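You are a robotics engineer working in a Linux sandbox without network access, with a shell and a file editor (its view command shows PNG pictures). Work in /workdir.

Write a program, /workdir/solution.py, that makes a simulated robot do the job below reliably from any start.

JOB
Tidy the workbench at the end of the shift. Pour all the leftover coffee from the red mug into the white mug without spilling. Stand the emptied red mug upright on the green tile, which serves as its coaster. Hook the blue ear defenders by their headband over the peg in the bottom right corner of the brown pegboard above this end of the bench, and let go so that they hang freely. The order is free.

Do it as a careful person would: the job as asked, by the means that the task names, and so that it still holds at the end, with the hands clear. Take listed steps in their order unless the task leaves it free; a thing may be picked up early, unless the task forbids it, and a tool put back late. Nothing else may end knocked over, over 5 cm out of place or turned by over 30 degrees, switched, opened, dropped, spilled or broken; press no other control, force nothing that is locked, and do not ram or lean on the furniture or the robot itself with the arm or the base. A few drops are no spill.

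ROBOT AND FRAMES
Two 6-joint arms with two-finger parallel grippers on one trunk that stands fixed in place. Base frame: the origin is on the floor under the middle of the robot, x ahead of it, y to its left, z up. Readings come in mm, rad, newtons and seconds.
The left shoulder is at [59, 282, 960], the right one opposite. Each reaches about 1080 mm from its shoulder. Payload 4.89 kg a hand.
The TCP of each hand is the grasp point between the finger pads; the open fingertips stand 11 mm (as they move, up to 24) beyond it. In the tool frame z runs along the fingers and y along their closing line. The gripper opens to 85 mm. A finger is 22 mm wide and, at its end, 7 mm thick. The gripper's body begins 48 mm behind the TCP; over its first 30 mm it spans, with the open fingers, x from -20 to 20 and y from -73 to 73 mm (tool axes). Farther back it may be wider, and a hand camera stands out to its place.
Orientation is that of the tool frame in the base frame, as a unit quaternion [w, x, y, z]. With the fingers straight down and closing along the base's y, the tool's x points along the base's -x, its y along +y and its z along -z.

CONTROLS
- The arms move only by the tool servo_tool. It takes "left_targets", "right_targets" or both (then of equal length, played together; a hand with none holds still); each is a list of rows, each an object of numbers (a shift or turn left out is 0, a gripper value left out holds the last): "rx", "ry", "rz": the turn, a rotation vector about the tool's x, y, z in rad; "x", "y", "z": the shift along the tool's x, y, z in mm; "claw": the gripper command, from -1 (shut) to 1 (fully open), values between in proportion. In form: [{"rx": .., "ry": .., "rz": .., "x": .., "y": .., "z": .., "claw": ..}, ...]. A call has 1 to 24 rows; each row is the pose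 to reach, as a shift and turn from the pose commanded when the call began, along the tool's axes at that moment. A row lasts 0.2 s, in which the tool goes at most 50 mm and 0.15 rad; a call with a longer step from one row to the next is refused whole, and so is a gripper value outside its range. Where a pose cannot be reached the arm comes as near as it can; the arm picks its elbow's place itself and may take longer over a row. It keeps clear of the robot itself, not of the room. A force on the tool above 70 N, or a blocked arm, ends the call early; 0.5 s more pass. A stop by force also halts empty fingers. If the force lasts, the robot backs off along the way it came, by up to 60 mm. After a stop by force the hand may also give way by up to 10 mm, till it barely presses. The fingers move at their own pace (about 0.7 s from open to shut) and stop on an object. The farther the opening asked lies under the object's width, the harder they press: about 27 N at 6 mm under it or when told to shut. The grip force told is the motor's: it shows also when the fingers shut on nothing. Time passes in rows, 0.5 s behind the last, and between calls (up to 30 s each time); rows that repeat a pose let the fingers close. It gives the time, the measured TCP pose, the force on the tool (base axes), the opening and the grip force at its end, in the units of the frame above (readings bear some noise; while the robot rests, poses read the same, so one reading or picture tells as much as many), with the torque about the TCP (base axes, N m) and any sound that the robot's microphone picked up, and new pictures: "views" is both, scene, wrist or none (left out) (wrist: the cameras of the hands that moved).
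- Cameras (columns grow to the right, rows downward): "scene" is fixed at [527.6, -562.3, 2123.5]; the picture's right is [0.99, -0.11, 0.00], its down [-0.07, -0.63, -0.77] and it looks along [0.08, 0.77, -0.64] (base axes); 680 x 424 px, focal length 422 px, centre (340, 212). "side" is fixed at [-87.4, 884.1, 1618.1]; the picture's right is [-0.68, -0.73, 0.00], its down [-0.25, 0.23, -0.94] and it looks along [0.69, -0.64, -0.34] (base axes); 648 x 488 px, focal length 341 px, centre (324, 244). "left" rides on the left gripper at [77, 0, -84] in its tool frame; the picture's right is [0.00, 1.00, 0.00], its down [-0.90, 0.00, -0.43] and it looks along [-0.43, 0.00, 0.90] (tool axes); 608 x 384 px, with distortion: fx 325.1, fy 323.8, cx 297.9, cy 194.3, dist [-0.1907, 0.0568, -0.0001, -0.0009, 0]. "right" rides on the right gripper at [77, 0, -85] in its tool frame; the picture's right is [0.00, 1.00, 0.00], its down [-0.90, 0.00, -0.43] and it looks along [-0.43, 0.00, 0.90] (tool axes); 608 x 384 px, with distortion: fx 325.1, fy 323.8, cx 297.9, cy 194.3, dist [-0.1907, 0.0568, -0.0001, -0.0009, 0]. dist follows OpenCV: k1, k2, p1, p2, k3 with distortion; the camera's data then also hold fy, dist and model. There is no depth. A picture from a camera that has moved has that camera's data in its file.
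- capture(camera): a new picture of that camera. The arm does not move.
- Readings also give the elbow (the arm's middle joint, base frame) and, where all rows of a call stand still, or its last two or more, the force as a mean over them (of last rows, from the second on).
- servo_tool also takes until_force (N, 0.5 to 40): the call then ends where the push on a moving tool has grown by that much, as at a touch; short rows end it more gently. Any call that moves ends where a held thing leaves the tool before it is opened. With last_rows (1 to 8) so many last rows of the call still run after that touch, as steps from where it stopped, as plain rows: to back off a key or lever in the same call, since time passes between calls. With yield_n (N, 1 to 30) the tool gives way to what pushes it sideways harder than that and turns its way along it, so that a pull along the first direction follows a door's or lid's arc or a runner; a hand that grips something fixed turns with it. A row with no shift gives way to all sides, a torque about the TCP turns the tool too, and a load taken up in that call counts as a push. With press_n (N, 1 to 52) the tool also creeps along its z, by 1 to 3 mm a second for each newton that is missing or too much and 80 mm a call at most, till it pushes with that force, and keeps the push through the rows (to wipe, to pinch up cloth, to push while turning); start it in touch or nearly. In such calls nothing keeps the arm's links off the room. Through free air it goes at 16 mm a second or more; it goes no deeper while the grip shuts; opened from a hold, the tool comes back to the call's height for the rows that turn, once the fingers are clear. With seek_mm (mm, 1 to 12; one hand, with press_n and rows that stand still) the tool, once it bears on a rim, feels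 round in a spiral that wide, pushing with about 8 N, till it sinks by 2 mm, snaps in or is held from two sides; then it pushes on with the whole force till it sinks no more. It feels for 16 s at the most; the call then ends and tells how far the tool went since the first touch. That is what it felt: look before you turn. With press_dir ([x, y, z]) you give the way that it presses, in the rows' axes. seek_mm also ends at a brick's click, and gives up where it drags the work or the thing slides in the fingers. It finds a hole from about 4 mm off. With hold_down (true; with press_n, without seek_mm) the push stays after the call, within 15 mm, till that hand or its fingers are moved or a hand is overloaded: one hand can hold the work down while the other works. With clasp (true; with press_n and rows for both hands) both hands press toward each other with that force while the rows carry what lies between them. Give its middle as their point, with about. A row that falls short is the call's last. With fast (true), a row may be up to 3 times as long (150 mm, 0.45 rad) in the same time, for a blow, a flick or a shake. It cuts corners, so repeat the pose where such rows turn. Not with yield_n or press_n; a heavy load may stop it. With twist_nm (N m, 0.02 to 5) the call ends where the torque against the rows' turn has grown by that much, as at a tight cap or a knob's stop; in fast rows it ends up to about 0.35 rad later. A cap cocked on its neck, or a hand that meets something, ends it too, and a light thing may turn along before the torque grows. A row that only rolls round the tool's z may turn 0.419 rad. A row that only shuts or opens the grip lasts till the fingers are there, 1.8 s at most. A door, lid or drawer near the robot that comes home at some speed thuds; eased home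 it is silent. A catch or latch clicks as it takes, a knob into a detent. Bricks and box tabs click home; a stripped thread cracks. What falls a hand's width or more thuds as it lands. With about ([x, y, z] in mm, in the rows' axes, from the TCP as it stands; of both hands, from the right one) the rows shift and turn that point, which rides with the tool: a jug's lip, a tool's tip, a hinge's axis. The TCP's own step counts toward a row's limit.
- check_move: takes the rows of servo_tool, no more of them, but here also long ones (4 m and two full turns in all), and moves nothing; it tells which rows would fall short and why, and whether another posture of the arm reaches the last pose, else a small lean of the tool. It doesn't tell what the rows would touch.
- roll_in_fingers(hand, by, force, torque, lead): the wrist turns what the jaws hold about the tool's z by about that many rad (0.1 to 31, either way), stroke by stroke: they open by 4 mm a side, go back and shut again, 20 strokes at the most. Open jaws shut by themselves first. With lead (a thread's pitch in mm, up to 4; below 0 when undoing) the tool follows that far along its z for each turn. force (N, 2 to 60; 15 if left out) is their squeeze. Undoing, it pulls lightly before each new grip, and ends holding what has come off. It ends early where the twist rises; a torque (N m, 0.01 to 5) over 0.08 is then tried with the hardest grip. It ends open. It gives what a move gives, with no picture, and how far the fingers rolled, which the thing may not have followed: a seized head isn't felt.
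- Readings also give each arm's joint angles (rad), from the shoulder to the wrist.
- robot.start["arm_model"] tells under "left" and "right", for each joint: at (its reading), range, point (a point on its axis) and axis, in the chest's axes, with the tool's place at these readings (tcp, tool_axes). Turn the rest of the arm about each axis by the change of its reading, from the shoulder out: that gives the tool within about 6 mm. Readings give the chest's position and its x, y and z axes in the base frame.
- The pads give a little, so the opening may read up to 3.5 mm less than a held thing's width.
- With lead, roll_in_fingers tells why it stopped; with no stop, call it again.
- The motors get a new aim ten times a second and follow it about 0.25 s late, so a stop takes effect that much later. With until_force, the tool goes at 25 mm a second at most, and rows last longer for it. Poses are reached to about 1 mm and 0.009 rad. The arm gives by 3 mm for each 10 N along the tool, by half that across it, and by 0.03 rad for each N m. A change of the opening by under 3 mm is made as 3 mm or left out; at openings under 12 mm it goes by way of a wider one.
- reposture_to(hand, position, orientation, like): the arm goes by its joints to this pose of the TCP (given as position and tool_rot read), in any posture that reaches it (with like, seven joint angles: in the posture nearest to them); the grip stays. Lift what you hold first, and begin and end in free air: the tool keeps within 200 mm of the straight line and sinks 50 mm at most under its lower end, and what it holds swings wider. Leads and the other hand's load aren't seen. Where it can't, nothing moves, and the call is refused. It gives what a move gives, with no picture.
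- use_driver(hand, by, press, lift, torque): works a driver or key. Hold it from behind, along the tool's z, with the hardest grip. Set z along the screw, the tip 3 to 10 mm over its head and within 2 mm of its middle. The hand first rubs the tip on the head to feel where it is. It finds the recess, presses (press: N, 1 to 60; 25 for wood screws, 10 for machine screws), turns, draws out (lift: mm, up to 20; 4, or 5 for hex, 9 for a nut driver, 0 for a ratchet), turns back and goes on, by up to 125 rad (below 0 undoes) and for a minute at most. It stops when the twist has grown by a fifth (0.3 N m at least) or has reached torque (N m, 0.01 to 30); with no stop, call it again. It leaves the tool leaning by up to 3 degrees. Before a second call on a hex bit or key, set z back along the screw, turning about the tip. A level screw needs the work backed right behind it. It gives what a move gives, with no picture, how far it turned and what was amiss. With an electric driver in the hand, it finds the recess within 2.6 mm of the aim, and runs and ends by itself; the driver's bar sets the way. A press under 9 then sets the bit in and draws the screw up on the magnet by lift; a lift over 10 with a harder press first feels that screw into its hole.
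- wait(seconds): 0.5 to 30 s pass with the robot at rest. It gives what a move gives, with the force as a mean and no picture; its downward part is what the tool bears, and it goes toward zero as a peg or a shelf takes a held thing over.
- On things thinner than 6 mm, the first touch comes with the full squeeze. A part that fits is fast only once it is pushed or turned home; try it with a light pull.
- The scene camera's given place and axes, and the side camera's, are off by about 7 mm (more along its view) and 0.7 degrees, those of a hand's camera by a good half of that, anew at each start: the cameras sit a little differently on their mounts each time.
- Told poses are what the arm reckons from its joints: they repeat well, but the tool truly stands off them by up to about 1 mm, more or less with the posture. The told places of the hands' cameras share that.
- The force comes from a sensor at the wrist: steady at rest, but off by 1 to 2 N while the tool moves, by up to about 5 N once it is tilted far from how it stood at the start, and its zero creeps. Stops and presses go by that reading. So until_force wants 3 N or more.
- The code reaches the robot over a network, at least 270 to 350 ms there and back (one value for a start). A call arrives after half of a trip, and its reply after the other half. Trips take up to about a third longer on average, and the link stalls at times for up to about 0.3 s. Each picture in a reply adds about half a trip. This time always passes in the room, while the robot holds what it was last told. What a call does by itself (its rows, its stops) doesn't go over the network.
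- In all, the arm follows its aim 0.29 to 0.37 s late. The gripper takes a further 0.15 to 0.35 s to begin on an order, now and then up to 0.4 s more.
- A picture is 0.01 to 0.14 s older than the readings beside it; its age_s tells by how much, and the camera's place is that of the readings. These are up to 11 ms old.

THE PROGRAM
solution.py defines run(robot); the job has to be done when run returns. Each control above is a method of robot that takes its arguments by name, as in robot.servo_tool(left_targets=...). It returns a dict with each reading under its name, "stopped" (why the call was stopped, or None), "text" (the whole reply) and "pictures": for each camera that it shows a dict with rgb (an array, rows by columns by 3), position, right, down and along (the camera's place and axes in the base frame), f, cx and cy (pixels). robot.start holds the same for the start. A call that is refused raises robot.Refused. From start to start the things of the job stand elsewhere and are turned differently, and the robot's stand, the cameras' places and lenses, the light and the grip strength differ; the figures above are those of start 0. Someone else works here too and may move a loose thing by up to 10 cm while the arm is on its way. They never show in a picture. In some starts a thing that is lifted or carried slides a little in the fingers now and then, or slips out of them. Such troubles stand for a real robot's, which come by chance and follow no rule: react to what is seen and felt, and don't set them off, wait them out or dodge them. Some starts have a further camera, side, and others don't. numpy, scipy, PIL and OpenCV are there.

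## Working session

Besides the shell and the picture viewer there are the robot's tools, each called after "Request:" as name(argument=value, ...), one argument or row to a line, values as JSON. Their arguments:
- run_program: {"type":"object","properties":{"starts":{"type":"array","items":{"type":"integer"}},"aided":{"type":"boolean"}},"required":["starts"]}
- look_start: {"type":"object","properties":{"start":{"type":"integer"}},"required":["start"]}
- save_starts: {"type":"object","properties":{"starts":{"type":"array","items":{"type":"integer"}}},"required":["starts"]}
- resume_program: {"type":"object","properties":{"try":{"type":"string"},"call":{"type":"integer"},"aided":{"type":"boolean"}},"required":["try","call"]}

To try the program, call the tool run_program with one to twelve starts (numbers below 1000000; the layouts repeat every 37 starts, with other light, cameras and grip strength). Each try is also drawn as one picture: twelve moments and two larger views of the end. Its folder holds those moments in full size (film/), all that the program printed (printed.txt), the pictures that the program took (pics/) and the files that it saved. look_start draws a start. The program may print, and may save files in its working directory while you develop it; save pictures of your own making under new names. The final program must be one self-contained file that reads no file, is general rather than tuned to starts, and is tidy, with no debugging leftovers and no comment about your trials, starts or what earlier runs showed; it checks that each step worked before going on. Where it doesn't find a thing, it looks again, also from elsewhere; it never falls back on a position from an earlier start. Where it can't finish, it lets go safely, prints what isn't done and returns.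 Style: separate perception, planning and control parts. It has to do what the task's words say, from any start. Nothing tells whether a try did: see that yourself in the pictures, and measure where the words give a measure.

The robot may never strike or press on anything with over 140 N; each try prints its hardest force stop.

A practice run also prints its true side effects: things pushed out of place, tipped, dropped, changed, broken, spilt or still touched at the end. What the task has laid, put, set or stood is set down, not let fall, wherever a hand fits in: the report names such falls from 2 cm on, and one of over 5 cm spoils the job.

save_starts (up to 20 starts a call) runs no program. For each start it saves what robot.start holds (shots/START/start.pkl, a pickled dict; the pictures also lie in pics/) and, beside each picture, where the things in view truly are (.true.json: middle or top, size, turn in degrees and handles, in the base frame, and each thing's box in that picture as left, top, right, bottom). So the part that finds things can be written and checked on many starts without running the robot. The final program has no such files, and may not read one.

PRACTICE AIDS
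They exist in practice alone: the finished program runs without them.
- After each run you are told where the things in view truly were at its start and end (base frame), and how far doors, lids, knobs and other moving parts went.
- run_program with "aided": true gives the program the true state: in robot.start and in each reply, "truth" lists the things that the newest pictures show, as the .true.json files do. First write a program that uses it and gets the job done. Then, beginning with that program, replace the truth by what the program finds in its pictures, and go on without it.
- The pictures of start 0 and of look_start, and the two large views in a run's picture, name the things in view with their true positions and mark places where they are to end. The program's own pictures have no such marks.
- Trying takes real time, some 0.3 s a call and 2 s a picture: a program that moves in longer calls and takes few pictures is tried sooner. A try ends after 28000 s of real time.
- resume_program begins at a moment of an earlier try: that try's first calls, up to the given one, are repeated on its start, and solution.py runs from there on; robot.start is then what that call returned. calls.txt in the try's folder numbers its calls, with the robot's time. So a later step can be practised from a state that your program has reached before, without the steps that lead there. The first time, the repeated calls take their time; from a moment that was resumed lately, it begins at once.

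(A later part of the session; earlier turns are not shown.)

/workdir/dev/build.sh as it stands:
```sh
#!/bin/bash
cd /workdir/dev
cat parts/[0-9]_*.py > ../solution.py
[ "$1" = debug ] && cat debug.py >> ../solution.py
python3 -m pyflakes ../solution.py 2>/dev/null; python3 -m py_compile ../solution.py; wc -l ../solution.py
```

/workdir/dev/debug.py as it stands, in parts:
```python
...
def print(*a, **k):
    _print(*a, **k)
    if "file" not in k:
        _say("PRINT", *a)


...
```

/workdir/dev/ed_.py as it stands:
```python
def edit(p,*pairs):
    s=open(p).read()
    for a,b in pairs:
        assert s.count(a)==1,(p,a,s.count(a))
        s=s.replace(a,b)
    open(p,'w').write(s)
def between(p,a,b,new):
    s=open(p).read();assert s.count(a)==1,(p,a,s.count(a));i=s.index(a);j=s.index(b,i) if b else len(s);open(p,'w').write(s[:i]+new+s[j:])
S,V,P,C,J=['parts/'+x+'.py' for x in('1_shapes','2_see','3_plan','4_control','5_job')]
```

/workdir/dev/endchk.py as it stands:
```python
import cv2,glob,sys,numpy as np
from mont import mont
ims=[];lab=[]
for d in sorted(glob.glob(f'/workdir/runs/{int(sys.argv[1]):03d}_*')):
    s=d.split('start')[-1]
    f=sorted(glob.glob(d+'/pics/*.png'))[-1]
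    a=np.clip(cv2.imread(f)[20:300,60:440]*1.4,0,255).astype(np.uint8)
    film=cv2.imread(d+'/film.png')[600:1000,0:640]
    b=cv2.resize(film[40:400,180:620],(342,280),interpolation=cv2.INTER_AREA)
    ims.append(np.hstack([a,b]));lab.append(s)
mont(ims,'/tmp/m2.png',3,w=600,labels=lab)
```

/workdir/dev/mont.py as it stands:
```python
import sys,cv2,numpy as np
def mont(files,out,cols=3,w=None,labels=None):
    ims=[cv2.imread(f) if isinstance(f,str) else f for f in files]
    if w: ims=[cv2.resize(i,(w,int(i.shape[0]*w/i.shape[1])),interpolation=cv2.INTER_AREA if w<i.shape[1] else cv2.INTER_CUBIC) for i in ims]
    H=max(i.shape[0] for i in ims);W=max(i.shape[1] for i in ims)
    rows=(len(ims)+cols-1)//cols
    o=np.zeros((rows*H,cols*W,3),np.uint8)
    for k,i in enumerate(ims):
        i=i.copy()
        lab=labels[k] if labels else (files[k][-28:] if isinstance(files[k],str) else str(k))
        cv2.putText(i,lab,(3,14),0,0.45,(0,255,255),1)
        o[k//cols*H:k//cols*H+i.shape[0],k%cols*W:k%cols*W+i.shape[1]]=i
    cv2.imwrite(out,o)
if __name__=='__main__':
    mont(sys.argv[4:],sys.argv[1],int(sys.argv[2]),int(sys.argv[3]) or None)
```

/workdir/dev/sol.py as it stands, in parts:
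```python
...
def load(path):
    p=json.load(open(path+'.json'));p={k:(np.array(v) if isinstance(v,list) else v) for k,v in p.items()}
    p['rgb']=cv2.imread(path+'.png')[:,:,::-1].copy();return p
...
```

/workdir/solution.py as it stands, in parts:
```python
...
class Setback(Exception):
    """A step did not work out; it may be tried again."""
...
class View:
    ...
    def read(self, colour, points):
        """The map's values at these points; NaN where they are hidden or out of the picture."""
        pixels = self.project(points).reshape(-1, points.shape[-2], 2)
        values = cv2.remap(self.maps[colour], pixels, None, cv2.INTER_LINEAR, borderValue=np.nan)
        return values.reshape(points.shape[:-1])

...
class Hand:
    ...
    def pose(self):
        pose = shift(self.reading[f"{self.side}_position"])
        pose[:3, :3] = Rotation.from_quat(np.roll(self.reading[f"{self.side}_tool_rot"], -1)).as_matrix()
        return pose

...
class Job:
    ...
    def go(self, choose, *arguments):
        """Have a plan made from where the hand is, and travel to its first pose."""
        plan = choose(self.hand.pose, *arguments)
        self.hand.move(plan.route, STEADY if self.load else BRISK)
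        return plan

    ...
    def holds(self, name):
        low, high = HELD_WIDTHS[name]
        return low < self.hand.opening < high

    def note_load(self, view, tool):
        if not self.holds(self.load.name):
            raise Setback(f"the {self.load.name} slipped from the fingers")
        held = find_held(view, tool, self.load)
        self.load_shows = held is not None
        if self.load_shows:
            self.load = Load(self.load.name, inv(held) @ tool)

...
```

Request:
run_program(
  starts=[170,144,145,146,147,148,149,150,151,152,153,154],
)

```text
start 170: the program ran to its end; ended at 283 s after 136 calls; force stops 0; side effects: none; picture: runs/051_start170/film.png
truly, at the start (base frame, mm): mug middle [370.0, 82.0, 907.0], turned 75.0 degrees; mug middle [704.0, 232.0, 907.0], turned -104.0 degrees; subway tile middle [773.0, 85.0, 864.0], turned 28.0 degrees; ear defenders middle [421.0, 440.0, 901.0], turned -83.0 degrees; bottom right south pegboard hook top [995.0, 332.0, 1602.0], turned -90.0 degrees; dust mask middle [691.0, -463.0, 1228.0], turned -94.0 degrees; safety goggles middle [884.0, -497.0, 1233.0], turned -84.0 degrees; dust mask middle [737.0, -239.0, 862.0], turned -80.0 degrees
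truly, at the end (base frame, mm): mug middle [792.0, 82.0, 915.0], turned -10.0 degrees; mug middle [704.0, 232.0, 907.0], turned -104.0 degrees; subway tile middle [773.0, 85.0, 864.0], turned 28.0 degrees; ear defenders middle [981.0, 334.0, 1518.0], turned -87.0 degrees; bottom right south pegboard hook top [995.0, 332.0, 1602.0], turned -90.0 degrees; edge banding roll middle [864.0, 250.0, 871.0], turned -90.0 degrees; dust mask middle [691.0, -463.0, 1228.0], turned -94.0 degrees; dust mask middle [737.0, -239.0, 862.0], turned -80.0 degrees
truly, parts that move: edge iron switch slides from 0 (shut) to 12 (open) mm: 0 at the start, 0 to 0 on the way, 0 at the end
All done.

start 144: the program ran to its end; ended at 234 s after 114 calls; force stops 0; side effects: none; picture: runs/051_start144/film.png
truly, at the start (base frame, mm): mug middle [550.0, 202.0, 907.0], turned 4.0 degrees; mug middle [754.0, 263.0, 907.0], turned 96.0 degrees; subway tile middle [842.0, 112.0, 864.0], turned -167.0 degrees; ear defenders middle [413.0, 409.0, 901.0], turned -167.0 degrees; bottom right south pegboard hook top [995.0, 382.0, 1602.0], turned -90.0 degrees; dust mask middle [691.0, -413.0, 1228.0], turned -94.0 degrees; safety goggles middle [884.0, -447.0, 1233.0], turned -84.0 degrees; dust mask middle [737.0, -189.0, 862.0], turned -80.0 degrees
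truly, at the end (base frame, mm): mug middle [859.0, 105.0, 915.0], turned -20.0 degrees; mug middle [754.0, 263.0, 907.0], turned 96.0 degrees; subway tile middle [842.0, 112.0, 864.0], turned -167.0 degrees; ear defenders middle [982.0, 383.0, 1518.0], turned -89.0 degrees; bottom right south pegboard hook top [995.0, 382.0, 1602.0], turned -90.0 degrees; edge banding roll middle [908.0, 300.0, 871.0], turned -90.0 degrees; dust mask middle [691.0, -413.0, 1228.0], turned -94.0 degrees; dust mask middle [737.0, -189.0, 862.0], turned -80.0 degrees
truly, parts that move: edge iron switch slides from 0 (shut) to 12 (open) mm: 0 at the start, 0 to 0 on the way, 0 at the end
All done.

start 145: the program ran to its end; ended at 282 s after 130 calls; force stops 0; side effects: none; picture: runs/051_start145/film.png
truly, at the start (base frame, mm): mug middle [397.0, 119.0, 907.0], turned 87.0 degrees; mug middle [701.0, 147.0, 907.0], turned -164.0 degrees; subway tile middle [930.0, 108.0, 864.0], turned -33.0 degrees; ear defenders middle [428.0, 393.0, 901.0], turned 112.0 degrees; bottom right south pegboard hook top [995.0, 382.0, 1602.0], turned -90.0 degrees; dust mask middle [691.0, -413.0, 1228.0], turned -94.0 degrees; safety goggles middle [884.0, -447.0, 1233.0], turned -84.0 degrees; dust mask middle [737.0, -189.0, 862.0], turned -80.0 degrees
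truly, at the end (base frame, mm): mug middle [946.0, 99.0, 915.0], turned -17.0 degrees; mug middle [701.0, 147.0, 907.0], turned -164.0 degrees; subway tile middle [930.0, 108.0, 864.0], turned -33.0 degrees; ear defenders middle [982.0, 385.0, 1518.0], turned -89.0 degrees; bottom right south pegboard hook top [995.0, 382.0, 1602.0], turned -90.0 degrees; edge banding roll middle [934.0, 300.0, 871.0], turned -90.0 degrees; dust mask middle [691.0, -413.0, 1228.0], turned -94.0 degrees; dust mask middle [737.0, -189.0, 862.0], turned -80.0 degrees; edge iron plug middle [962.0, 550.0, 1030.0], turned -90.0 degrees; safety goggles middle [923.0, -233.0, 868.0], turned -95.0 degrees
truly, parts that move: edge iron switch slides from 0 (shut) to 12 (open) mm: 0 at the start, 0 to 0 on the way, 0 at the end
All done.

start 146: the program ran to its end; ended at 272 s after 128 calls; force stops 0; side effects: none; picture: runs/051_start146/film.png
truly, at the start (base frame, mm): mug middle [488.0, 104.0, 907.0], turned -132.0 degrees; mug middle [750.0, 312.0, 907.0], turned 113.0 degrees; subway tile middle [709.0, 137.0, 864.0], turned -76.0 degrees; ear defenders middle [403.0, 258.0, 901.0], turned -87.0 degrees; bottom right south pegboard hook top [995.0, 382.0, 1602.0], turned -90.0 degrees; dust mask middle [691.0, -413.0, 1228.0], turned -94.0 degrees; safety goggles middle [884.0, -447.0, 1233.0], turned -84.0 degrees; dust mask middle [737.0, -189.0, 862.0], turned -80.0 degrees
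truly, at the end (base frame, mm): mug middle [725.0, 132.0, 915.0], turned -20.0 degrees; mug middle [750.0, 312.0, 907.0], turned 113.0 degrees; subway tile middle [709.0, 137.0, 864.0], turned -77.0 degrees; ear defenders middle [982.0, 384.0, 1518.0], turned -90.0 degrees; bottom right south pegboard hook top [995.0, 382.0, 1602.0], turned -90.0 degrees; dust mask middle [691.0, -413.0, 1228.0], turned -94.0 degrees; edge banding roll middle [896.0, 300.0, 871.0], turned -90.0 degrees; dust mask middle [737.0, -189.0, 862.0], turned -80.0 degrees
truly, parts that move: edge iron switch slides from 0 (shut) to 12 (open) mm: 0 at the start, 0 to 0 on the way, 0 at the end
All done.

start 147: the program ran to its end; ended at 270 s after 131 calls; force stops 0; side effects: none; picture: runs/051_start147/film.png
truly, at the start (base frame, mm): mug middle [437.0, 177.0, 907.0], turned -92.0 degrees; mug middle [677.0, 261.0, 907.0], turned -174.0 degrees; subway tile middle [786.0, 96.0, 864.0], turned -17.0 degrees; ear defenders middle [425.0, 409.0, 901.0], turned -63.0 degrees; bottom right south pegboard hook top [995.0, 332.0, 1602.0], turned -90.0 degrees; dust mask middle [691.0, -463.0, 1228.0], turned -94.0 degrees; safety goggles middle [884.0, -497.0, 1233.0], turned -84.0 degrees; dust mask middle [737.0, -239.0, 862.0], turned -80.0 degrees
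truly, at the end (base frame, mm): mug middle [796.0, 81.0, 915.0], turned -63.0 degrees; mug middle [677.0, 261.0, 907.0], turned -174.0 degrees; subway tile middle [786.0, 96.0, 864.0], turned -17.0 degrees; ear defenders middle [984.0, 333.0, 1519.0], turned -90.0 degrees; bottom right south pegboard hook top [995.0, 332.0, 1602.0], turned -90.0 degrees; edge banding roll middle [843.0, 250.0, 871.0], turned -90.0 degrees; dust mask middle [691.0, -463.0, 1228.0], turned -94.0 degrees; dust mask middle [737.0, -239.0, 862.0], turned -80.0 degrees
truly, parts that move: edge iron switch slides from 0 (shut) to 12 (open) mm: 0 at the start, 0 to 0 on the way, 0 at the end
Trying again: the headband did not come to bear on the peg.
All done.

start 148: the program ran to its end; ended at 245 s after 123 calls; force stops 0; side effects: none; picture: runs/051_start148/film.png
truly, at the start (base frame, mm): mug middle [601.0, 136.0, 907.0], turned -105.0 degrees; mug middle [758.0, 300.0, 907.0], turned 0.0 degrees; subway tile middle [881.0, 111.0, 864.0], turned 106.0 degrees; ear defenders middle [412.0, 444.0, 901.0], turned 164.0 degrees; bottom right south pegboard hook top [995.0, 382.0, 1602.0], turned -90.0 degrees; dust mask middle [691.0, -413.0, 1228.0], turned -94.0 degrees; safety goggles middle [884.0, -447.0, 1233.0], turned -84.0 degrees; dust mask middle [737.0, -189.0, 862.0], turned -80.0 degrees
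truly, at the end (base frame, mm): mug middle [886.0, 91.0, 915.0], turned -80.0 degrees; mug middle [758.0, 300.0, 907.0], turned 0.0 degrees; subway tile middle [881.0, 111.0, 864.0], turned 106.0 degrees; ear defenders middle [982.0, 384.0, 1518.0], turned -90.0 degrees; bottom right south pegboard hook top [995.0, 382.0, 1602.0], turned -90.0 degrees; edge banding roll middle [920.0, 300.0, 871.0], turned -90.0 degrees; dust mask middle [691.0, -413.0, 1228.0], turned -94.0 degrees; dust mask middle [737.0, -189.0, 862.0], turned -80.0 degrees; edge iron plug middle [962.0, 550.0, 1030.0], turned -90.0 degrees
truly, parts that move: edge iron switch slides from 0 (shut) to 12 (open) mm: 0 at the start, 0 to 0 on the way, 0 at the end
All done.

start 149: the program ran to its end; ended at 275 s after 128 calls; force stops 0; side effects: none; picture: runs/051_start149/film.png
truly, at the start (base frame, mm): mug middle [522.0, 50.0, 907.0], turned -155.0 degrees; mug middle [690.0, 313.0, 907.0], turned -95.0 degrees; subway tile middle [790.0, 84.0, 864.0], turned 66.0 degrees; ear defenders middle [473.0, 410.0, 901.0], turned 175.0 degrees; bottom right south pegboard hook top [995.0, 332.0, 1602.0], turned -90.0 degrees; dust mask middle [691.0, -463.0, 1228.0], turned -94.0 degrees; safety goggles middle [884.0, -497.0, 1233.0], turned -84.0 degrees; dust mask middle [737.0, -239.0, 862.0], turned -80.0 degrees
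truly, at the end (base frame, mm): mug middle [807.0, 76.0, 915.0], turned -28.0 degrees; mug middle [690.0, 313.0, 907.0], turned -95.0 degrees; subway tile middle [790.0, 84.0, 864.0], turned 66.0 degrees; ear defenders middle [982.0, 334.0, 1518.0], turned -90.0 degrees; bottom right south pegboard hook top [995.0, 332.0, 1602.0], turned -90.0 degrees; edge banding roll middle [853.0, 250.0, 871.0], turned -90.0 degrees; dust mask middle [691.0, -463.0, 1228.0], turned -94.0 degrees; dust mask middle [737.0, -239.0, 862.0], turned -80.0 degrees
truly, parts that move: edge iron switch slides from 0 (shut) to 12 (open) mm: 0 at the start, 0 to 0 on the way, 0 at the end
All done.

start 150: the program ran to its end; ended at 275 s after 131 calls; force stops 0; side effects: none; picture: runs/051_start150/film.png
truly, at the start (base frame, mm): mug middle [420.0, 118.0, 907.0], turned 100.0 degrees; mug middle [504.0, 343.0, 907.0], turned 68.0 degrees; subway tile middle [724.0, 146.0, 864.0], turned 106.0 degrees; ear defenders middle [426.0, 535.0, 901.0], turned 51.0 degrees; bottom right south pegboard hook top [995.0, 382.0, 1602.0], turned -90.0 degrees; dust mask middle [691.0, -413.0, 1228.0], turned -94.0 degrees; safety goggles middle [884.0, -447.0, 1233.0], turned -84.0 degrees; dust mask middle [737.0, -189.0, 862.0], turned -80.0 degrees
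truly, at the end (base frame, mm): mug middle [739.0, 143.0, 915.0], turned -14.0 degrees; mug middle [504.0, 343.0, 907.0], turned 68.0 degrees; subway tile middle [724.0, 146.0, 864.0], turned 106.0 degrees; ear defenders middle [982.0, 384.0, 1518.0], turned -92.0 degrees; bottom right south pegboard hook top [995.0, 382.0, 1602.0], turned -90.0 degrees; edge banding roll middle [900.0, 300.0, 871.0], turned -90.0 degrees; dust mask middle [691.0, -413.0, 1228.0], turned -94.0 degrees; dust mask middle [737.0, -189.0, 862.0], turned -80.0 degrees
truly, parts that move: edge iron switch slides from 0 (shut) to 12 (open) mm: 0 at the start, 0 to 0 on the way, 0 at the end
All done.

start 151: the program ran to its end; ended at 281 s after 134 calls; force stops 0; side effects: none; picture: runs/051_start151/film.png
truly, at the start (base frame, mm): mug middle [617.0, 102.0, 907.0], turned 117.0 degrees; mug middle [798.0, 252.0, 907.0], turned -78.0 degrees; subway tile middle [878.0, 98.0, 864.0], turned -22.0 degrees; ear defenders middle [584.0, 261.0, 901.0], turned -99.0 degrees; bottom right south pegboard hook top [995.0, 332.0, 1602.0], turned -90.0 degrees; dust mask middle [691.0, -463.0, 1228.0], turned -94.0 degrees; safety goggles middle [884.0, -497.0, 1233.0], turned -84.0 degrees; dust mask middle [737.0, -239.0, 862.0], turned -80.0 degrees
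truly, at the end (base frame, mm): mug middle [895.0, 86.0, 915.0], turned -30.0 degrees; mug middle [798.0, 252.0, 907.0], turned -78.0 degrees; subway tile middle [878.0, 98.0, 864.0], turned -22.0 degrees; ear defenders middle [982.0, 334.0, 1518.0], turned -90.0 degrees; bottom right south pegboard hook top [995.0, 332.0, 1602.0], turned -90.0 degrees; edge banding roll middle [931.0, 250.0, 871.0], turned -90.0 degrees; dust mask middle [691.0, -463.0, 1228.0], turned -94.0 degrees; edge iron plug middle [962.0, 500.0, 1030.0], turned -90.0 degrees; dust mask middle [737.0, -239.0, 862.0], turned -80.0 degrees
truly, parts that move: edge iron switch slides from 0 (shut) to 12 (open) mm: 0 at the start, 0 to 0 on the way, 0 at the end
All done.

start 152: the program ran to its end; ended at 359 s after 172 calls; force stops 0; side effects: none; picture: runs/051_start152/film.png
truly, at the start (base frame, mm): mug middle [565.0, 131.0, 907.0], turned -60.0 degrees; mug middle [634.0, 283.0, 907.0], turned 143.0 degrees; subway tile middle [879.0, 74.0, 864.0], turned -2.0 degrees; ear defenders middle [428.0, 356.0, 901.0], turned 81.0 degrees; bottom right south pegboard hook top [995.0, 332.0, 1602.0], turned -90.0 degrees; dust mask middle [691.0, -463.0, 1228.0], turned -94.0 degrees; safety goggles middle [884.0, -497.0, 1233.0], turned -84.0 degrees; dust mask middle [737.0, -239.0, 862.0], turned -80.0 degrees
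truly, at the end (base frame, mm): mug middle [893.0, 63.0, 915.0], turned -44.0 degrees; mug middle [634.0, 283.0, 907.0], turned 143.0 degrees; subway tile middle [879.0, 74.0, 864.0], turned -2.0 degrees; ear defenders middle [982.0, 335.0, 1518.0], turned -89.0 degrees; bottom right south pegboard hook top [995.0, 332.0, 1602.0], turned -90.0 degrees; edge banding roll middle [893.0, 250.0, 871.0], turned -90.0 degrees; dust mask middle [691.0, -463.0, 1228.0], turned -94.0 degrees; dust mask middle [737.0, -239.0, 862.0], turned -80.0 degrees; edge iron plug middle [962.0, 500.0, 1030.0], turned -90.0 degrees
truly, parts that move: edge iron switch slides from 0 (shut) to 12 (open) mm: 0 at the start, 0 to 0 on the way, 0 at the end
Trying again: the left arm was stopped in row 16 (left hand): the held thing left the tool; the commanded pose is now the measured one.
Trying again: the ear defenders slipped from the fingers.
Trying again: the ear defenders slipped from the fingers.
All done.

start 153: the program ran to its end; ended at 287 s after 137 calls; force stops 0; side effects: none; picture: runs/051_start153/film.png
truly, at the start (base frame, mm): mug middle [360.0, -184.0, 907.0], turned 120.0 degrees; mug middle [560.0, -358.0, 907.0], turned -63.0 degrees; subway tile middle [480.0, -439.0, 864.0], turned -45.0 degrees; ear defenders middle [545.0, -37.0, 901.0], turned -8.0 degrees; bottom right south pegboard hook top [938.0, -469.0, 1602.0], turned -135.0 degrees
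truly, at the end (base frame, mm): mug middle [493.0, -451.0, 915.0], turned -34.0 degrees; mug middle [560.0, -358.0, 907.0], turned -63.0 degrees; subway tile middle [480.0, -439.0, 864.0], turned -45.0 degrees; ear defenders middle [930.0, -459.0, 1518.0], turned -135.0 degrees; bottom right south pegboard hook top [938.0, -469.0, 1602.0], turned -135.0 degrees; dust mask middle [352.0, -691.0, 862.0], turned -125.0 degrees; edge banding roll middle [699.0, -432.0, 871.0], turned -135.0 degrees
All done.

start 154: the program ran to its end; ended at 275 s after 129 calls; force stops 0; side effects: none; picture: runs/051_start154/film.png
truly, at the start (base frame, mm): mug middle [590.0, 250.0, 907.0], turned 167.0 degrees; mug middle [753.0, 319.0, 907.0], turned -81.0 degrees; subway tile middle [939.0, 166.0, 864.0], turned -99.0 degrees; ear defenders middle [410.0, 481.0, 901.0], turned 46.0 degrees; bottom right south pegboard hook top [995.0, 432.0, 1602.0], turned -90.0 degrees; dust mask middle [691.0, -363.0, 1228.0], turned -94.0 degrees; safety goggles middle [884.0, -397.0, 1233.0], turned -84.0 degrees
truly, at the end (base frame, mm): mug middle [956.0, 165.0, 915.0], turned -14.0 degrees; mug middle [753.0, 319.0, 907.0], turned -81.0 degrees; subway tile middle [939.0, 166.0, 864.0], turned -99.0 degrees; ear defenders middle [983.0, 435.0, 1518.0], turned -90.0 degrees; bottom right south pegboard hook top [995.0, 432.0, 1602.0], turned -90.0 degrees; edge banding roll middle [918.0, 350.0, 871.0], turned -90.0 degrees; dust mask middle [691.0, -363.0, 1228.0], turned -94.0 degrees; edge iron plug middle [962.0, 600.0, 1030.0], turned -90.0 degrees; dust mask middle [737.0, -139.0, 862.0], turned -80.0 degrees
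truly, parts that move: edge iron switch slides from 0 (shut) to 12 (open) mm: 0 at the start, 0 to 0 on the way, 0 at the end
All done.
```

```bash
cd /workdir/dev; python - <<'EOF'
import cv2,glob,numpy as np
from mont import mont
a=cv2.imread('/workdir/runs/051_start152/film.png')[:600]
ims=[];lab=[]
for d in sorted(glob.glob('/workdir/runs/051_*')):
    f=sorted(glob.glob(d+'/pics/*.png'))[-1]
    ims.append(np.clip(cv2.imread(f)[60:280,170:440]*1.4,0,255).astype(np.uint8));lab.append(d.split('start')[-1])
mont(ims,'/tmp/m2.png',6,w=213,labels=lab)
b=cv2.imread('/tmp/m2.png');b=cv2.resize(b,(a.shape[1],b.shape[0]))
cv2.imwrite('/tmp/m2.png',np.vstack([a,b]))
EOF
```

```text
(no output)
```

View /tmp/m2.png

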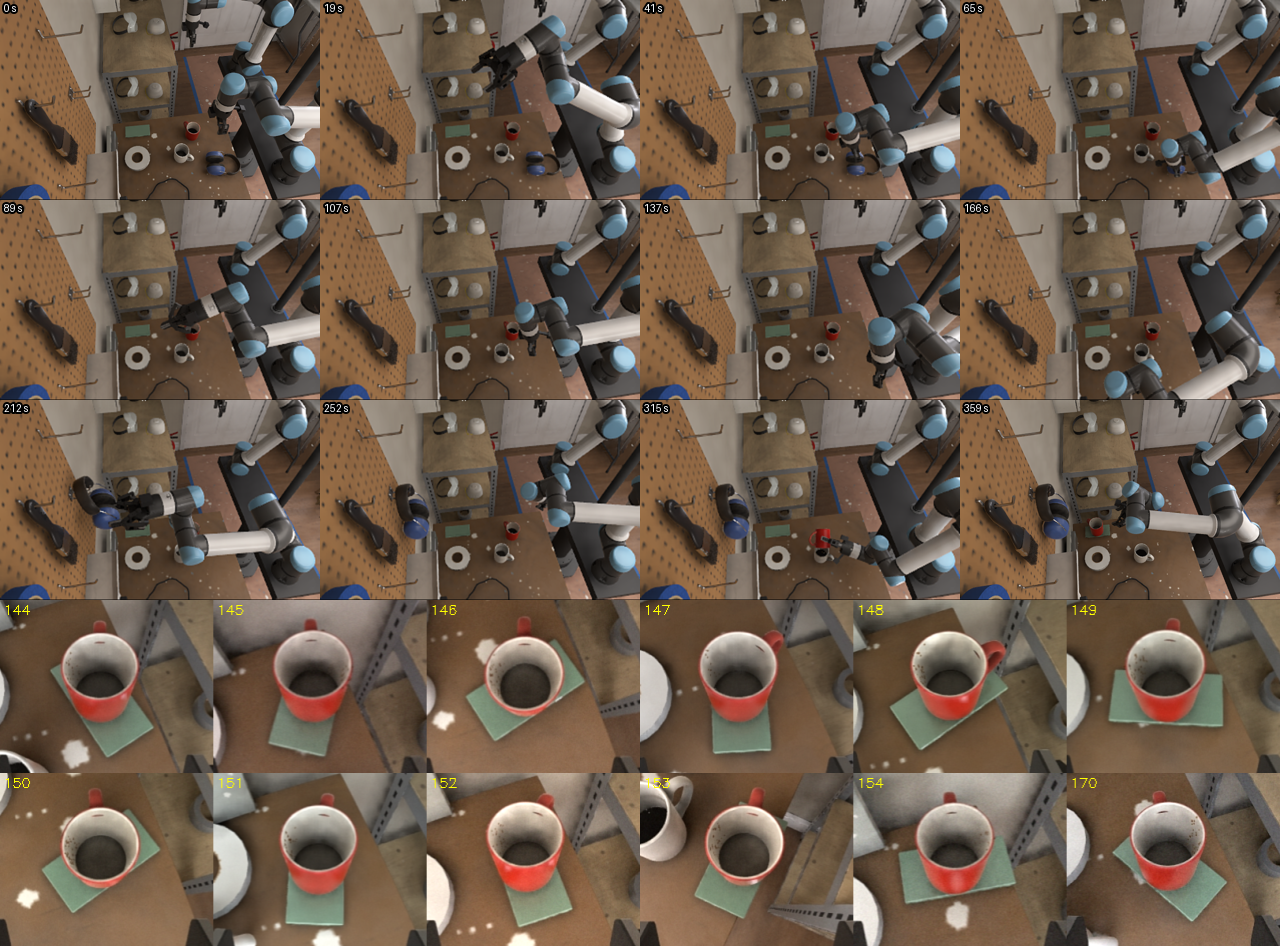

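```bash
cd /workdir/dev; cat > /tmp/e.py <<'EOF'
from ed_ import *
edit(J,('''        """Have a plan made from where the hand is, and travel to its first pose."""
''','''        """Have a plan made from where the hand is, and travel to its first pose."""
        self.check_grip()
'''),
('''    def note_load(self, view, tool):
        if not self.holds(self.load.name):
            raise Setback(f"the {self.load.name} slipped from the fingers")
''','''    def check_grip(self):
        """Make sure that the load, if there is one, is still between the fingers."""
        if self.load and not self.holds(self.load.name):
            raise Setback(f"the {self.load.name} slipped from the fingers")

    def note_load(self, view, tool):
        self.check_grip()
'''))
EOF
PYTHONPATH=.:$PYTHONPATH python /tmp/e.py; ./build.sh; cp -r parts parts_v6; md5sum ../solution.py; diff -r parts_v5 parts | head -30
```

```text
1748 ../solution.py
4a7b0c366b4a17f8c6b54d9f784376ad  ../solution.py
diff -r parts_v5/5_job.py parts/5_job.py
41a42
>         self.check_grip()
136,137c137,139
<     def note_load(self, view, tool):
<         if not self.holds(self.load.name):
---
>     def check_grip(self):
>         """Make sure that the load, if there is one, is still between the fingers."""
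>         if self.load and not self.holds(self.load.name):
138a141,143
> 
>     def note_load(self, view, tool):
>         self.check_grip()
```

Request:
run_program(
  starts=[155,156,157,158,159,160,161,162,163,164,165,166],
)

```text
start 155: the program ran to its end; ended at 267 s after 130 calls; force stops 0; side effects: none; picture: runs/052_start155/film.png
truly, at the start (base frame, mm): mug middle [373.0, 181.0, 907.0], turned 68.0 degrees; mug middle [503.0, 193.0, 907.0], turned 85.0 degrees; subway tile middle [669.0, 97.0, 864.0], turned -148.0 degrees; ear defenders middle [408.0, 495.0, 901.0], turned 2.0 degrees; bottom right south pegboard hook top [995.0, 332.0, 1602.0], turned -90.0 degrees; dust mask middle [691.0, -463.0, 1228.0], turned -94.0 degrees; safety goggles middle [884.0, -497.0, 1233.0], turned -84.0 degrees; dust mask middle [737.0, -239.0, 862.0], turned -80.0 degrees
truly, at the end (base frame, mm): mug middle [689.0, 96.0, 915.0], turned 6.0 degrees; mug middle [503.0, 193.0, 907.0], turned 85.0 degrees; subway tile middle [669.0, 97.0, 864.0], turned -148.0 degrees; ear defenders middle [982.0, 335.0, 1518.0], turned -90.0 degrees; bottom right south pegboard hook top [995.0, 332.0, 1602.0], turned -90.0 degrees; edge banding roll middle [838.0, 250.0, 871.0], turned -90.0 degrees; dust mask middle [691.0, -463.0, 1228.0], turned -94.0 degrees
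truly, parts that move: edge iron switch slides from 0 (shut) to 12 (open) mm: 0 at the start, 0 to 0 on the way, 0 at the end
All done.

start 156: the program ran to its end; ended at 243 s after 123 calls; force stops 0; side effects: none; picture: runs/052_start156/film.png
truly, at the start (base frame, mm): mug middle [431.0, -217.0, 907.0], turned -13.0 degrees; mug middle [659.0, -241.0, 907.0], turned -33.0 degrees; subway tile middle [554.0, -396.0, 864.0], turned -54.0 degrees; ear defenders middle [598.0, 2.0, 901.0], turned -148.0 degrees; bottom right south pegboard hook top [973.0, -433.0, 1602.0], turned -135.0 degrees; edge banding roll middle [754.0, -378.0, 871.0], turned -135.0 degrees
truly, at the end (base frame, mm): mug middle [563.0, -415.0, 915.0], turned -60.0 degrees; mug middle [659.0, -241.0, 907.0], turned -33.0 degrees; subway tile middle [554.0, -396.0, 864.0], turned -54.0 degrees; ear defenders middle [966.0, -423.0, 1518.0], turned -135.0 degrees; bottom right south pegboard hook top [973.0, -433.0, 1602.0], turned -135.0 degrees; edge banding roll middle [754.0, -378.0, 871.0], turned -135.0 degrees; dust mask middle [388.0, -655.0, 862.0], turned -125.0 degrees
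All done.

start 157: the program ran to its end; ended at 283 s after 132 calls; force stops 0; side effects: none; picture: runs/052_start157/film.png
truly, at the start (base frame, mm): mug middle [376.0, 222.0, 907.0], turned -178.0 degrees; mug middle [707.0, 268.0, 907.0], turned -5.0 degrees; subway tile middle [762.0, 127.0, 864.0], turned 148.0 degrees; ear defenders middle [553.0, 328.0, 901.0], turned -8.0 degrees; bottom right south pegboard hook top [995.0, 382.0, 1602.0], turned -90.0 degrees; dust mask middle [691.0, -413.0, 1228.0], turned -94.0 degrees; safety goggles middle [884.0, -447.0, 1233.0], turned -84.0 degrees; dust mask middle [737.0, -189.0, 862.0], turned -80.0 degrees
truly, at the end (base frame, mm): mug middle [780.0, 135.0, 915.0], turned 12.0 degrees; mug middle [707.0, 268.0, 907.0], turned -5.0 degrees; subway tile middle [762.0, 127.0, 864.0], turned 148.0 degrees; ear defenders middle [983.0, 385.0, 1518.0], turned -90.0 degrees; bottom right south pegboard hook top [995.0, 382.0, 1602.0], turned -90.0 degrees; edge banding roll middle [852.0, 300.0, 871.0], turned -90.0 degrees; dust mask middle [691.0, -413.0, 1228.0], turned -94.0 degrees; dust mask middle [737.0, -189.0, 862.0], turned -80.0 degrees
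truly, parts that move: edge iron switch slides from 0 (shut) to 12 (open) mm: 0 at the start, 0 to 0 on the way, 0 at the end
All done.

start 158: the program ran to its end; ended at 283 s after 129 calls; force stops 0; side effects: none; picture: runs/052_start158/film.png
truly, at the start (base frame, mm): mug middle [588.0, 139.0, 907.0], turned 81.0 degrees; mug middle [718.0, 327.0, 907.0], turned 5.0 degrees; subway tile middle [772.0, 88.0, 864.0], turned 87.0 degrees; ear defenders middle [419.0, 360.0, 901.0], turned 154.0 degrees; bottom right south pegboard hook top [995.0, 332.0, 1602.0], turned -90.0 degrees; dust mask middle [691.0, -463.0, 1228.0], turned -94.0 degrees; safety goggles middle [884.0, -497.0, 1233.0], turned -84.0 degrees; dust mask middle [737.0, -239.0, 862.0], turned -80.0 degrees
truly, at the end (base frame, mm): mug middle [786.0, 82.0, 915.0], turned -30.0 degrees; mug middle [718.0, 327.0, 907.0], turned 5.0 degrees; subway tile middle [772.0, 88.0, 864.0], turned 87.0 degrees; ear defenders middle [983.0, 335.0, 1518.0], turned -90.0 degrees; bottom right south pegboard hook top [995.0, 332.0, 1602.0], turned -90.0 degrees; edge banding roll middle [882.0, 250.0, 871.0], turned -90.0 degrees; dust mask middle [691.0, -463.0, 1228.0], turned -94.0 degrees; dust mask middle [737.0, -239.0, 862.0], turned -80.0 degrees
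truly, parts that move: edge iron switch slides from 0 (shut) to 12 (open) mm: 0 at the start, 0 to 0 on the way, 0 at the end
All done.

start 159: the program ran to its end; ended at 257 s after 124 calls; force stops 0; side effects: none; picture: runs/052_start159/film.png
truly, at the start (base frame, mm): mug middle [537.0, 120.0, 907.0], turned -9.0 degrees; mug middle [717.0, 326.0, 907.0], turned -20.0 degrees; subway tile middle [933.0, 45.0, 864.0], turned 169.0 degrees; ear defenders middle [424.0, 332.0, 901.0], turned 155.0 degrees; bottom right south pegboard hook top [995.0, 332.0, 1602.0], turned -90.0 degrees; dust mask middle [691.0, -463.0, 1228.0], turned -94.0 degrees; safety goggles middle [884.0, -497.0, 1233.0], turned -84.0 degrees; dust mask middle [737.0, -239.0, 862.0], turned -80.0 degrees
truly, at the end (base frame, mm): mug middle [950.0, 43.0, 915.0], turned -3.0 degrees; mug middle [717.0, 326.0, 907.0], turned -20.0 degrees; subway tile middle [933.0, 45.0, 864.0], turned 169.0 degrees; ear defenders middle [982.0, 333.0, 1518.0], turned -89.0 degrees; bottom right south pegboard hook top [995.0, 332.0, 1602.0], turned -90.0 degrees; edge banding roll middle [885.0, 250.0, 871.0], turned -90.0 degrees; dust mask middle [691.0, -463.0, 1228.0], turned -94.0 degrees; dust mask middle [737.0, -239.0, 862.0], turned -80.0 degrees; safety goggles middle [923.0, -283.0, 868.0], turned -95.0 degrees; edge iron plug middle [962.0, 500.0, 1030.0], turned -90.0 degrees
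truly, parts that move: edge iron switch slides from 0 (shut) to 12 (open) mm: 0 at the start, 0 to 0 on the way, 0 at the end
All done.

start 160: the program ran to its end; ended at 231 s after 116 calls; force stops 0; side effects: none; picture: runs/052_start160/film.png
truly, at the start (base frame, mm): mug middle [419.0, 159.0, 907.0], turned 39.0 degrees; mug middle [592.0, 237.0, 907.0], turned 5.0 degrees; subway tile middle [721.0, 110.0, 864.0], turned 28.0 degrees; ear defenders middle [449.0, 425.0, 901.0], turned -9.0 degrees; bottom right south pegboard hook top [995.0, 382.0, 1602.0], turned -90.0 degrees; dust mask middle [691.0, -413.0, 1228.0], turned -94.0 degrees; safety goggles middle [884.0, -447.0, 1233.0], turned -84.0 degrees; dust mask middle [737.0, -189.0, 862.0], turned -80.0 degrees
truly, at the end (base frame, mm): mug middle [734.0, 123.0, 915.0], turned 38.0 degrees; mug middle [592.0, 237.0, 907.0], turned 5.0 degrees; subway tile middle [721.0, 110.0, 864.0], turned 28.0 degrees; ear defenders middle [982.0, 385.0, 1518.0], turned -90.0 degrees; bottom right south pegboard hook top [995.0, 382.0, 1602.0], turned -90.0 degrees; edge banding roll middle [800.0, 262.0, 871.0], turned -90.0 degrees; dust mask middle [691.0, -413.0, 1228.0], turned -94.0 degrees; dust mask middle [737.0, -189.0, 862.0], turned -80.0 degrees
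truly, parts that move: edge iron switch slides from 0 (shut) to 12 (open) mm: 0 at the start, 0 to 0 on the way, 0 at the end
All done.

start 161: the program ran to its end; ended at 247 s after 120 calls; force stops 0; side effects: none; picture: runs/052_start161/film.png
truly, at the start (base frame, mm): mug middle [471.0, 51.0, 907.0], turned -113.0 degrees; mug middle [769.0, 270.0, 907.0], turned -91.0 degrees; subway tile middle [766.0, 42.0, 864.0], turned -5.0 degrees; ear defenders middle [551.0, 249.0, 901.0], turned -68.0 degrees; bottom right south pegboard hook top [995.0, 332.0, 1602.0], turned -90.0 degrees; dust mask middle [691.0, -463.0, 1228.0], turned -94.0 degrees; safety goggles middle [884.0, -497.0, 1233.0], turned -84.0 degrees; dust mask middle [737.0, -239.0, 862.0], turned -80.0 degrees
truly, at the end (base frame, mm): mug middle [762.0, 24.0, 915.0], turned -99.0 degrees; mug middle [769.0, 270.0, 907.0], turned -91.0 degrees; subway tile middle [766.0, 42.0, 864.0], turned -5.0 degrees; ear defenders middle [983.0, 333.0, 1518.0], turned -90.0 degrees; bottom right south pegboard hook top [995.0, 332.0, 1602.0], turned -90.0 degrees; edge banding roll middle [896.0, 250.0, 871.0], turned -90.0 degrees; dust mask middle [691.0, -463.0, 1228.0], turned -94.0 degrees; dust mask middle [737.0, -239.0, 862.0], turned -80.0 degrees
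truly, parts that move: edge iron switch slides from 0 (shut) to 12 (open) mm: 0 at the start, 0 to 0 on the way, 0 at the end
All done.

start 162: the program ran to its end; ended at 267 s after 128 calls; force stops 0; side effects: none; picture: runs/052_start162/film.png
truly, at the start (base frame, mm): mug middle [541.0, 138.0, 907.0], turned 66.0 degrees; mug middle [660.0, 337.0, 907.0], turned 129.0 degrees; subway tile middle [769.0, 122.0, 864.0], turned -159.0 degrees; ear defenders middle [455.0, 381.0, 901.0], turned 176.0 degrees; bottom right south pegboard hook top [995.0, 382.0, 1602.0], turned -90.0 degrees; dust mask middle [691.0, -413.0, 1228.0], turned -94.0 degrees; safety goggles middle [884.0, -447.0, 1233.0], turned -84.0 degrees; dust mask middle [737.0, -189.0, 862.0], turned -80.0 degrees
truly, at the end (base frame, mm): mug middle [788.0, 118.0, 915.0], turned -17.0 degrees; mug middle [660.0, 337.0, 907.0], turned 129.0 degrees; subway tile middle [769.0, 122.0, 864.0], turned -159.0 degrees; ear defenders middle [983.0, 384.0, 1518.0], turned -90.0 degrees; bottom right south pegboard hook top [995.0, 382.0, 1602.0], turned -90.0 degrees; edge banding roll middle [881.0, 300.0, 871.0], turned -90.0 degrees; dust mask middle [691.0, -413.0, 1228.0], turned -94.0 degrees; dust mask middle [737.0, -189.0, 862.0], turned -80.0 degrees
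truly, parts that move: edge iron switch slides from 0 (shut) to 12 (open) mm: 0 at the start, 0 to 0 on the way, 0 at the end
All done.

start 163: the program ran to its end; ended at 292 s after 133 calls; force stops 0; side effects: none; picture: runs/052_start163/film.png
truly, at the start (base frame, mm): mug middle [420.0, 54.0, 907.0], turned -131.0 degrees; mug middle [602.0, 309.0, 907.0], turned 55.0 degrees; subway tile middle [566.0, 71.0, 864.0], turned 65.0 degrees; ear defenders middle [407.0, 290.0, 900.0], turned 90.0 degrees; bottom right south pegboard hook top [995.0, 332.0, 1602.0], turned -90.0 degrees; dust mask middle [691.0, -463.0, 1228.0], turned -94.0 degrees; safety goggles middle [884.0, -497.0, 1233.0], turned -84.0 degrees; dust mask middle [737.0, -239.0, 862.0], turned -80.0 degrees; edge banding roll middle [758.0, 250.0, 871.0], turned -90.0 degrees
truly, at the end (base frame, mm): mug middle [580.0, 59.0, 915.0], turned -42.0 degrees; mug middle [602.0, 309.0, 907.0], turned 55.0 degrees; subway tile middle [566.0, 71.0, 864.0], turned 64.0 degrees; ear defenders middle [983.0, 334.0, 1518.0], turned -90.0 degrees; bottom right south pegboard hook top [995.0, 332.0, 1602.0], turned -90.0 degrees; dust mask middle [691.0, -463.0, 1228.0], turned -94.0 degrees; edge banding roll middle [758.0, 250.0, 871.0], turned -90.0 degrees
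truly, parts that move: edge iron switch slides from 0 (shut) to 12 (open) mm: 0 at the start, 0 to 0 on the way, 0 at the end
All done.

start 164: the program ran to its end; ended at 311 s after 150 calls; force stops 0; side effects: none; picture: runs/052_start164/film.png
truly, at the start (base frame, mm): mug middle [487.0, 74.0, 907.0], turned -156.0 degrees; mug middle [771.0, 285.0, 907.0], turned -119.0 degrees; subway tile middle [795.0, 88.0, 864.0], turned -154.0 degrees; ear defenders middle [478.0, 274.0, 901.0], turned -109.0 degrees; bottom right south pegboard hook top [995.0, 332.0, 1602.0], turned -90.0 degrees; dust mask middle [691.0, -463.0, 1228.0], turned -94.0 degrees; safety goggles middle [884.0, -497.0, 1233.0], turned -84.0 degrees; dust mask middle [737.0, -239.0, 862.0], turned -80.0 degrees
truly, at the end (base frame, mm): mug middle [809.0, 80.0, 915.0], turned -18.0 degrees; mug middle [771.0, 285.0, 907.0], turned -119.0 degrees; subway tile middle [795.0, 88.0, 864.0], turned -153.0 degrees; ear defenders middle [982.0, 334.0, 1518.0], turned -90.0 degrees; bottom right south pegboard hook top [995.0, 332.0, 1602.0], turned -90.0 degrees; edge banding roll middle [920.0, 250.0, 871.0], turned -90.0 degrees; dust mask middle [691.0, -463.0, 1228.0], turned -94.0 degrees; dust mask middle [737.0, -239.0, 862.0], turned -80.0 degrees
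truly, parts that move: edge iron switch slides from 0 (shut) to 12 (open) mm: 0 at the start, 0 to 0 on the way, 0 at the end
Trying again: the red mug slid in the fingers.
All done.

start 165: the program ran to its end; ended at 278 s after 130 calls; force stops 0; side effects: none; picture: runs/052_start165/film.png
truly, at the start (base frame, mm): mug middle [610.0, 136.0, 907.0], turned -164.0 degrees; mug middle [745.0, 343.0, 907.0], turned 128.0 degrees; subway tile middle [926.0, 112.0, 864.0], turned 151.0 degrees; ear defenders middle [569.0, 340.0, 901.0], turned 90.0 degrees; bottom right south pegboard hook top [995.0, 382.0, 1602.0], turned -90.0 degrees; dust mask middle [691.0, -413.0, 1228.0], turned -94.0 degrees; safety goggles middle [884.0, -447.0, 1233.0], turned -84.0 degrees; dust mask middle [737.0, -189.0, 862.0], turned -80.0 degrees
truly, at the end (base frame, mm): mug middle [943.0, 103.0, 915.0], turned -21.0 degrees; mug middle [745.0, 343.0, 907.0], turned 129.0 degrees; subway tile middle [926.0, 112.0, 864.0], turned 151.0 degrees; ear defenders middle [982.0, 384.0, 1518.0], turned -89.0 degrees; bottom right south pegboard hook top [995.0, 382.0, 1602.0], turned -90.0 degrees; edge banding roll middle [919.0, 300.0, 871.0], turned -90.0 degrees; dust mask middle [691.0, -413.0, 1228.0], turned -94.0 degrees; dust mask middle [737.0, -189.0, 862.0], turned -80.0 degrees; edge iron plug middle [962.0, 550.0, 1030.0], turned -90.0 degrees; safety goggles middle [923.0, -233.0, 868.0], turned -95.0 degrees
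truly, parts that move: edge iron switch slides from 0 (shut) to 12 (open) mm: 0 at the start, 0 to 0 on the way, 0 at the end
All done.

start 166: the program ran to its end; ended at 277 s after 128 calls; force stops 0; side effects: none; picture: runs/052_start166/film.png
truly, at the start (base frame, mm): mug middle [433.0, 58.0, 907.0], turned -150.0 degrees; mug middle [706.0, 304.0, 907.0], turned 73.0 degrees; subway tile middle [914.0, 69.0, 864.0], turned 146.0 degrees; ear defenders middle [414.0, 288.0, 901.0], turned 46.0 degrees; bottom right south pegboard hook top [995.0, 332.0, 1602.0], turned -90.0 degrees; dust mask middle [737.0, -239.0, 862.0], turned -80.0 degrees
truly, at the end (base frame, mm): mug middle [931.0, 62.0, 915.0], turned -26.0 degrees; mug middle [706.0, 304.0, 907.0], turned 73.0 degrees; subway tile middle [914.0, 69.0, 864.0], turned 146.0 degrees; ear defenders middle [982.0, 334.0, 1518.0], turned -89.0 degrees; bottom right south pegboard hook top [995.0, 332.0, 1602.0], turned -90.0 degrees; edge banding roll middle [887.0, 250.0, 871.0], turned -90.0 degrees; dust mask middle [691.0, -463.0, 1228.0], turned -94.0 degrees; dust mask middle [737.0, -239.0, 862.0], turned -80.0 degrees; edge iron plug middle [962.0, 500.0, 1030.0], turned -90.0 degrees
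truly, parts that move: edge iron switch slides from 0 (shut) to 12 (open) mm: 0 at the start, 0 to 0 on the way, 0 at the end
All done.
```

```bash
cd /workdir; md5sum solution.py; python -c "import ast,sys; ast.parse(open('solution.py').read()); print('parses')"; cd dev; python endchk.py 52; ls -la /tmp/m2.png
```

```text
4a7b0c366b4a17f8c6b54d9f784376ad  solution.py
parses
-rw-r--r-- 1 agent agent 2601141 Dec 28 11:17 /tmp/m2.png
```

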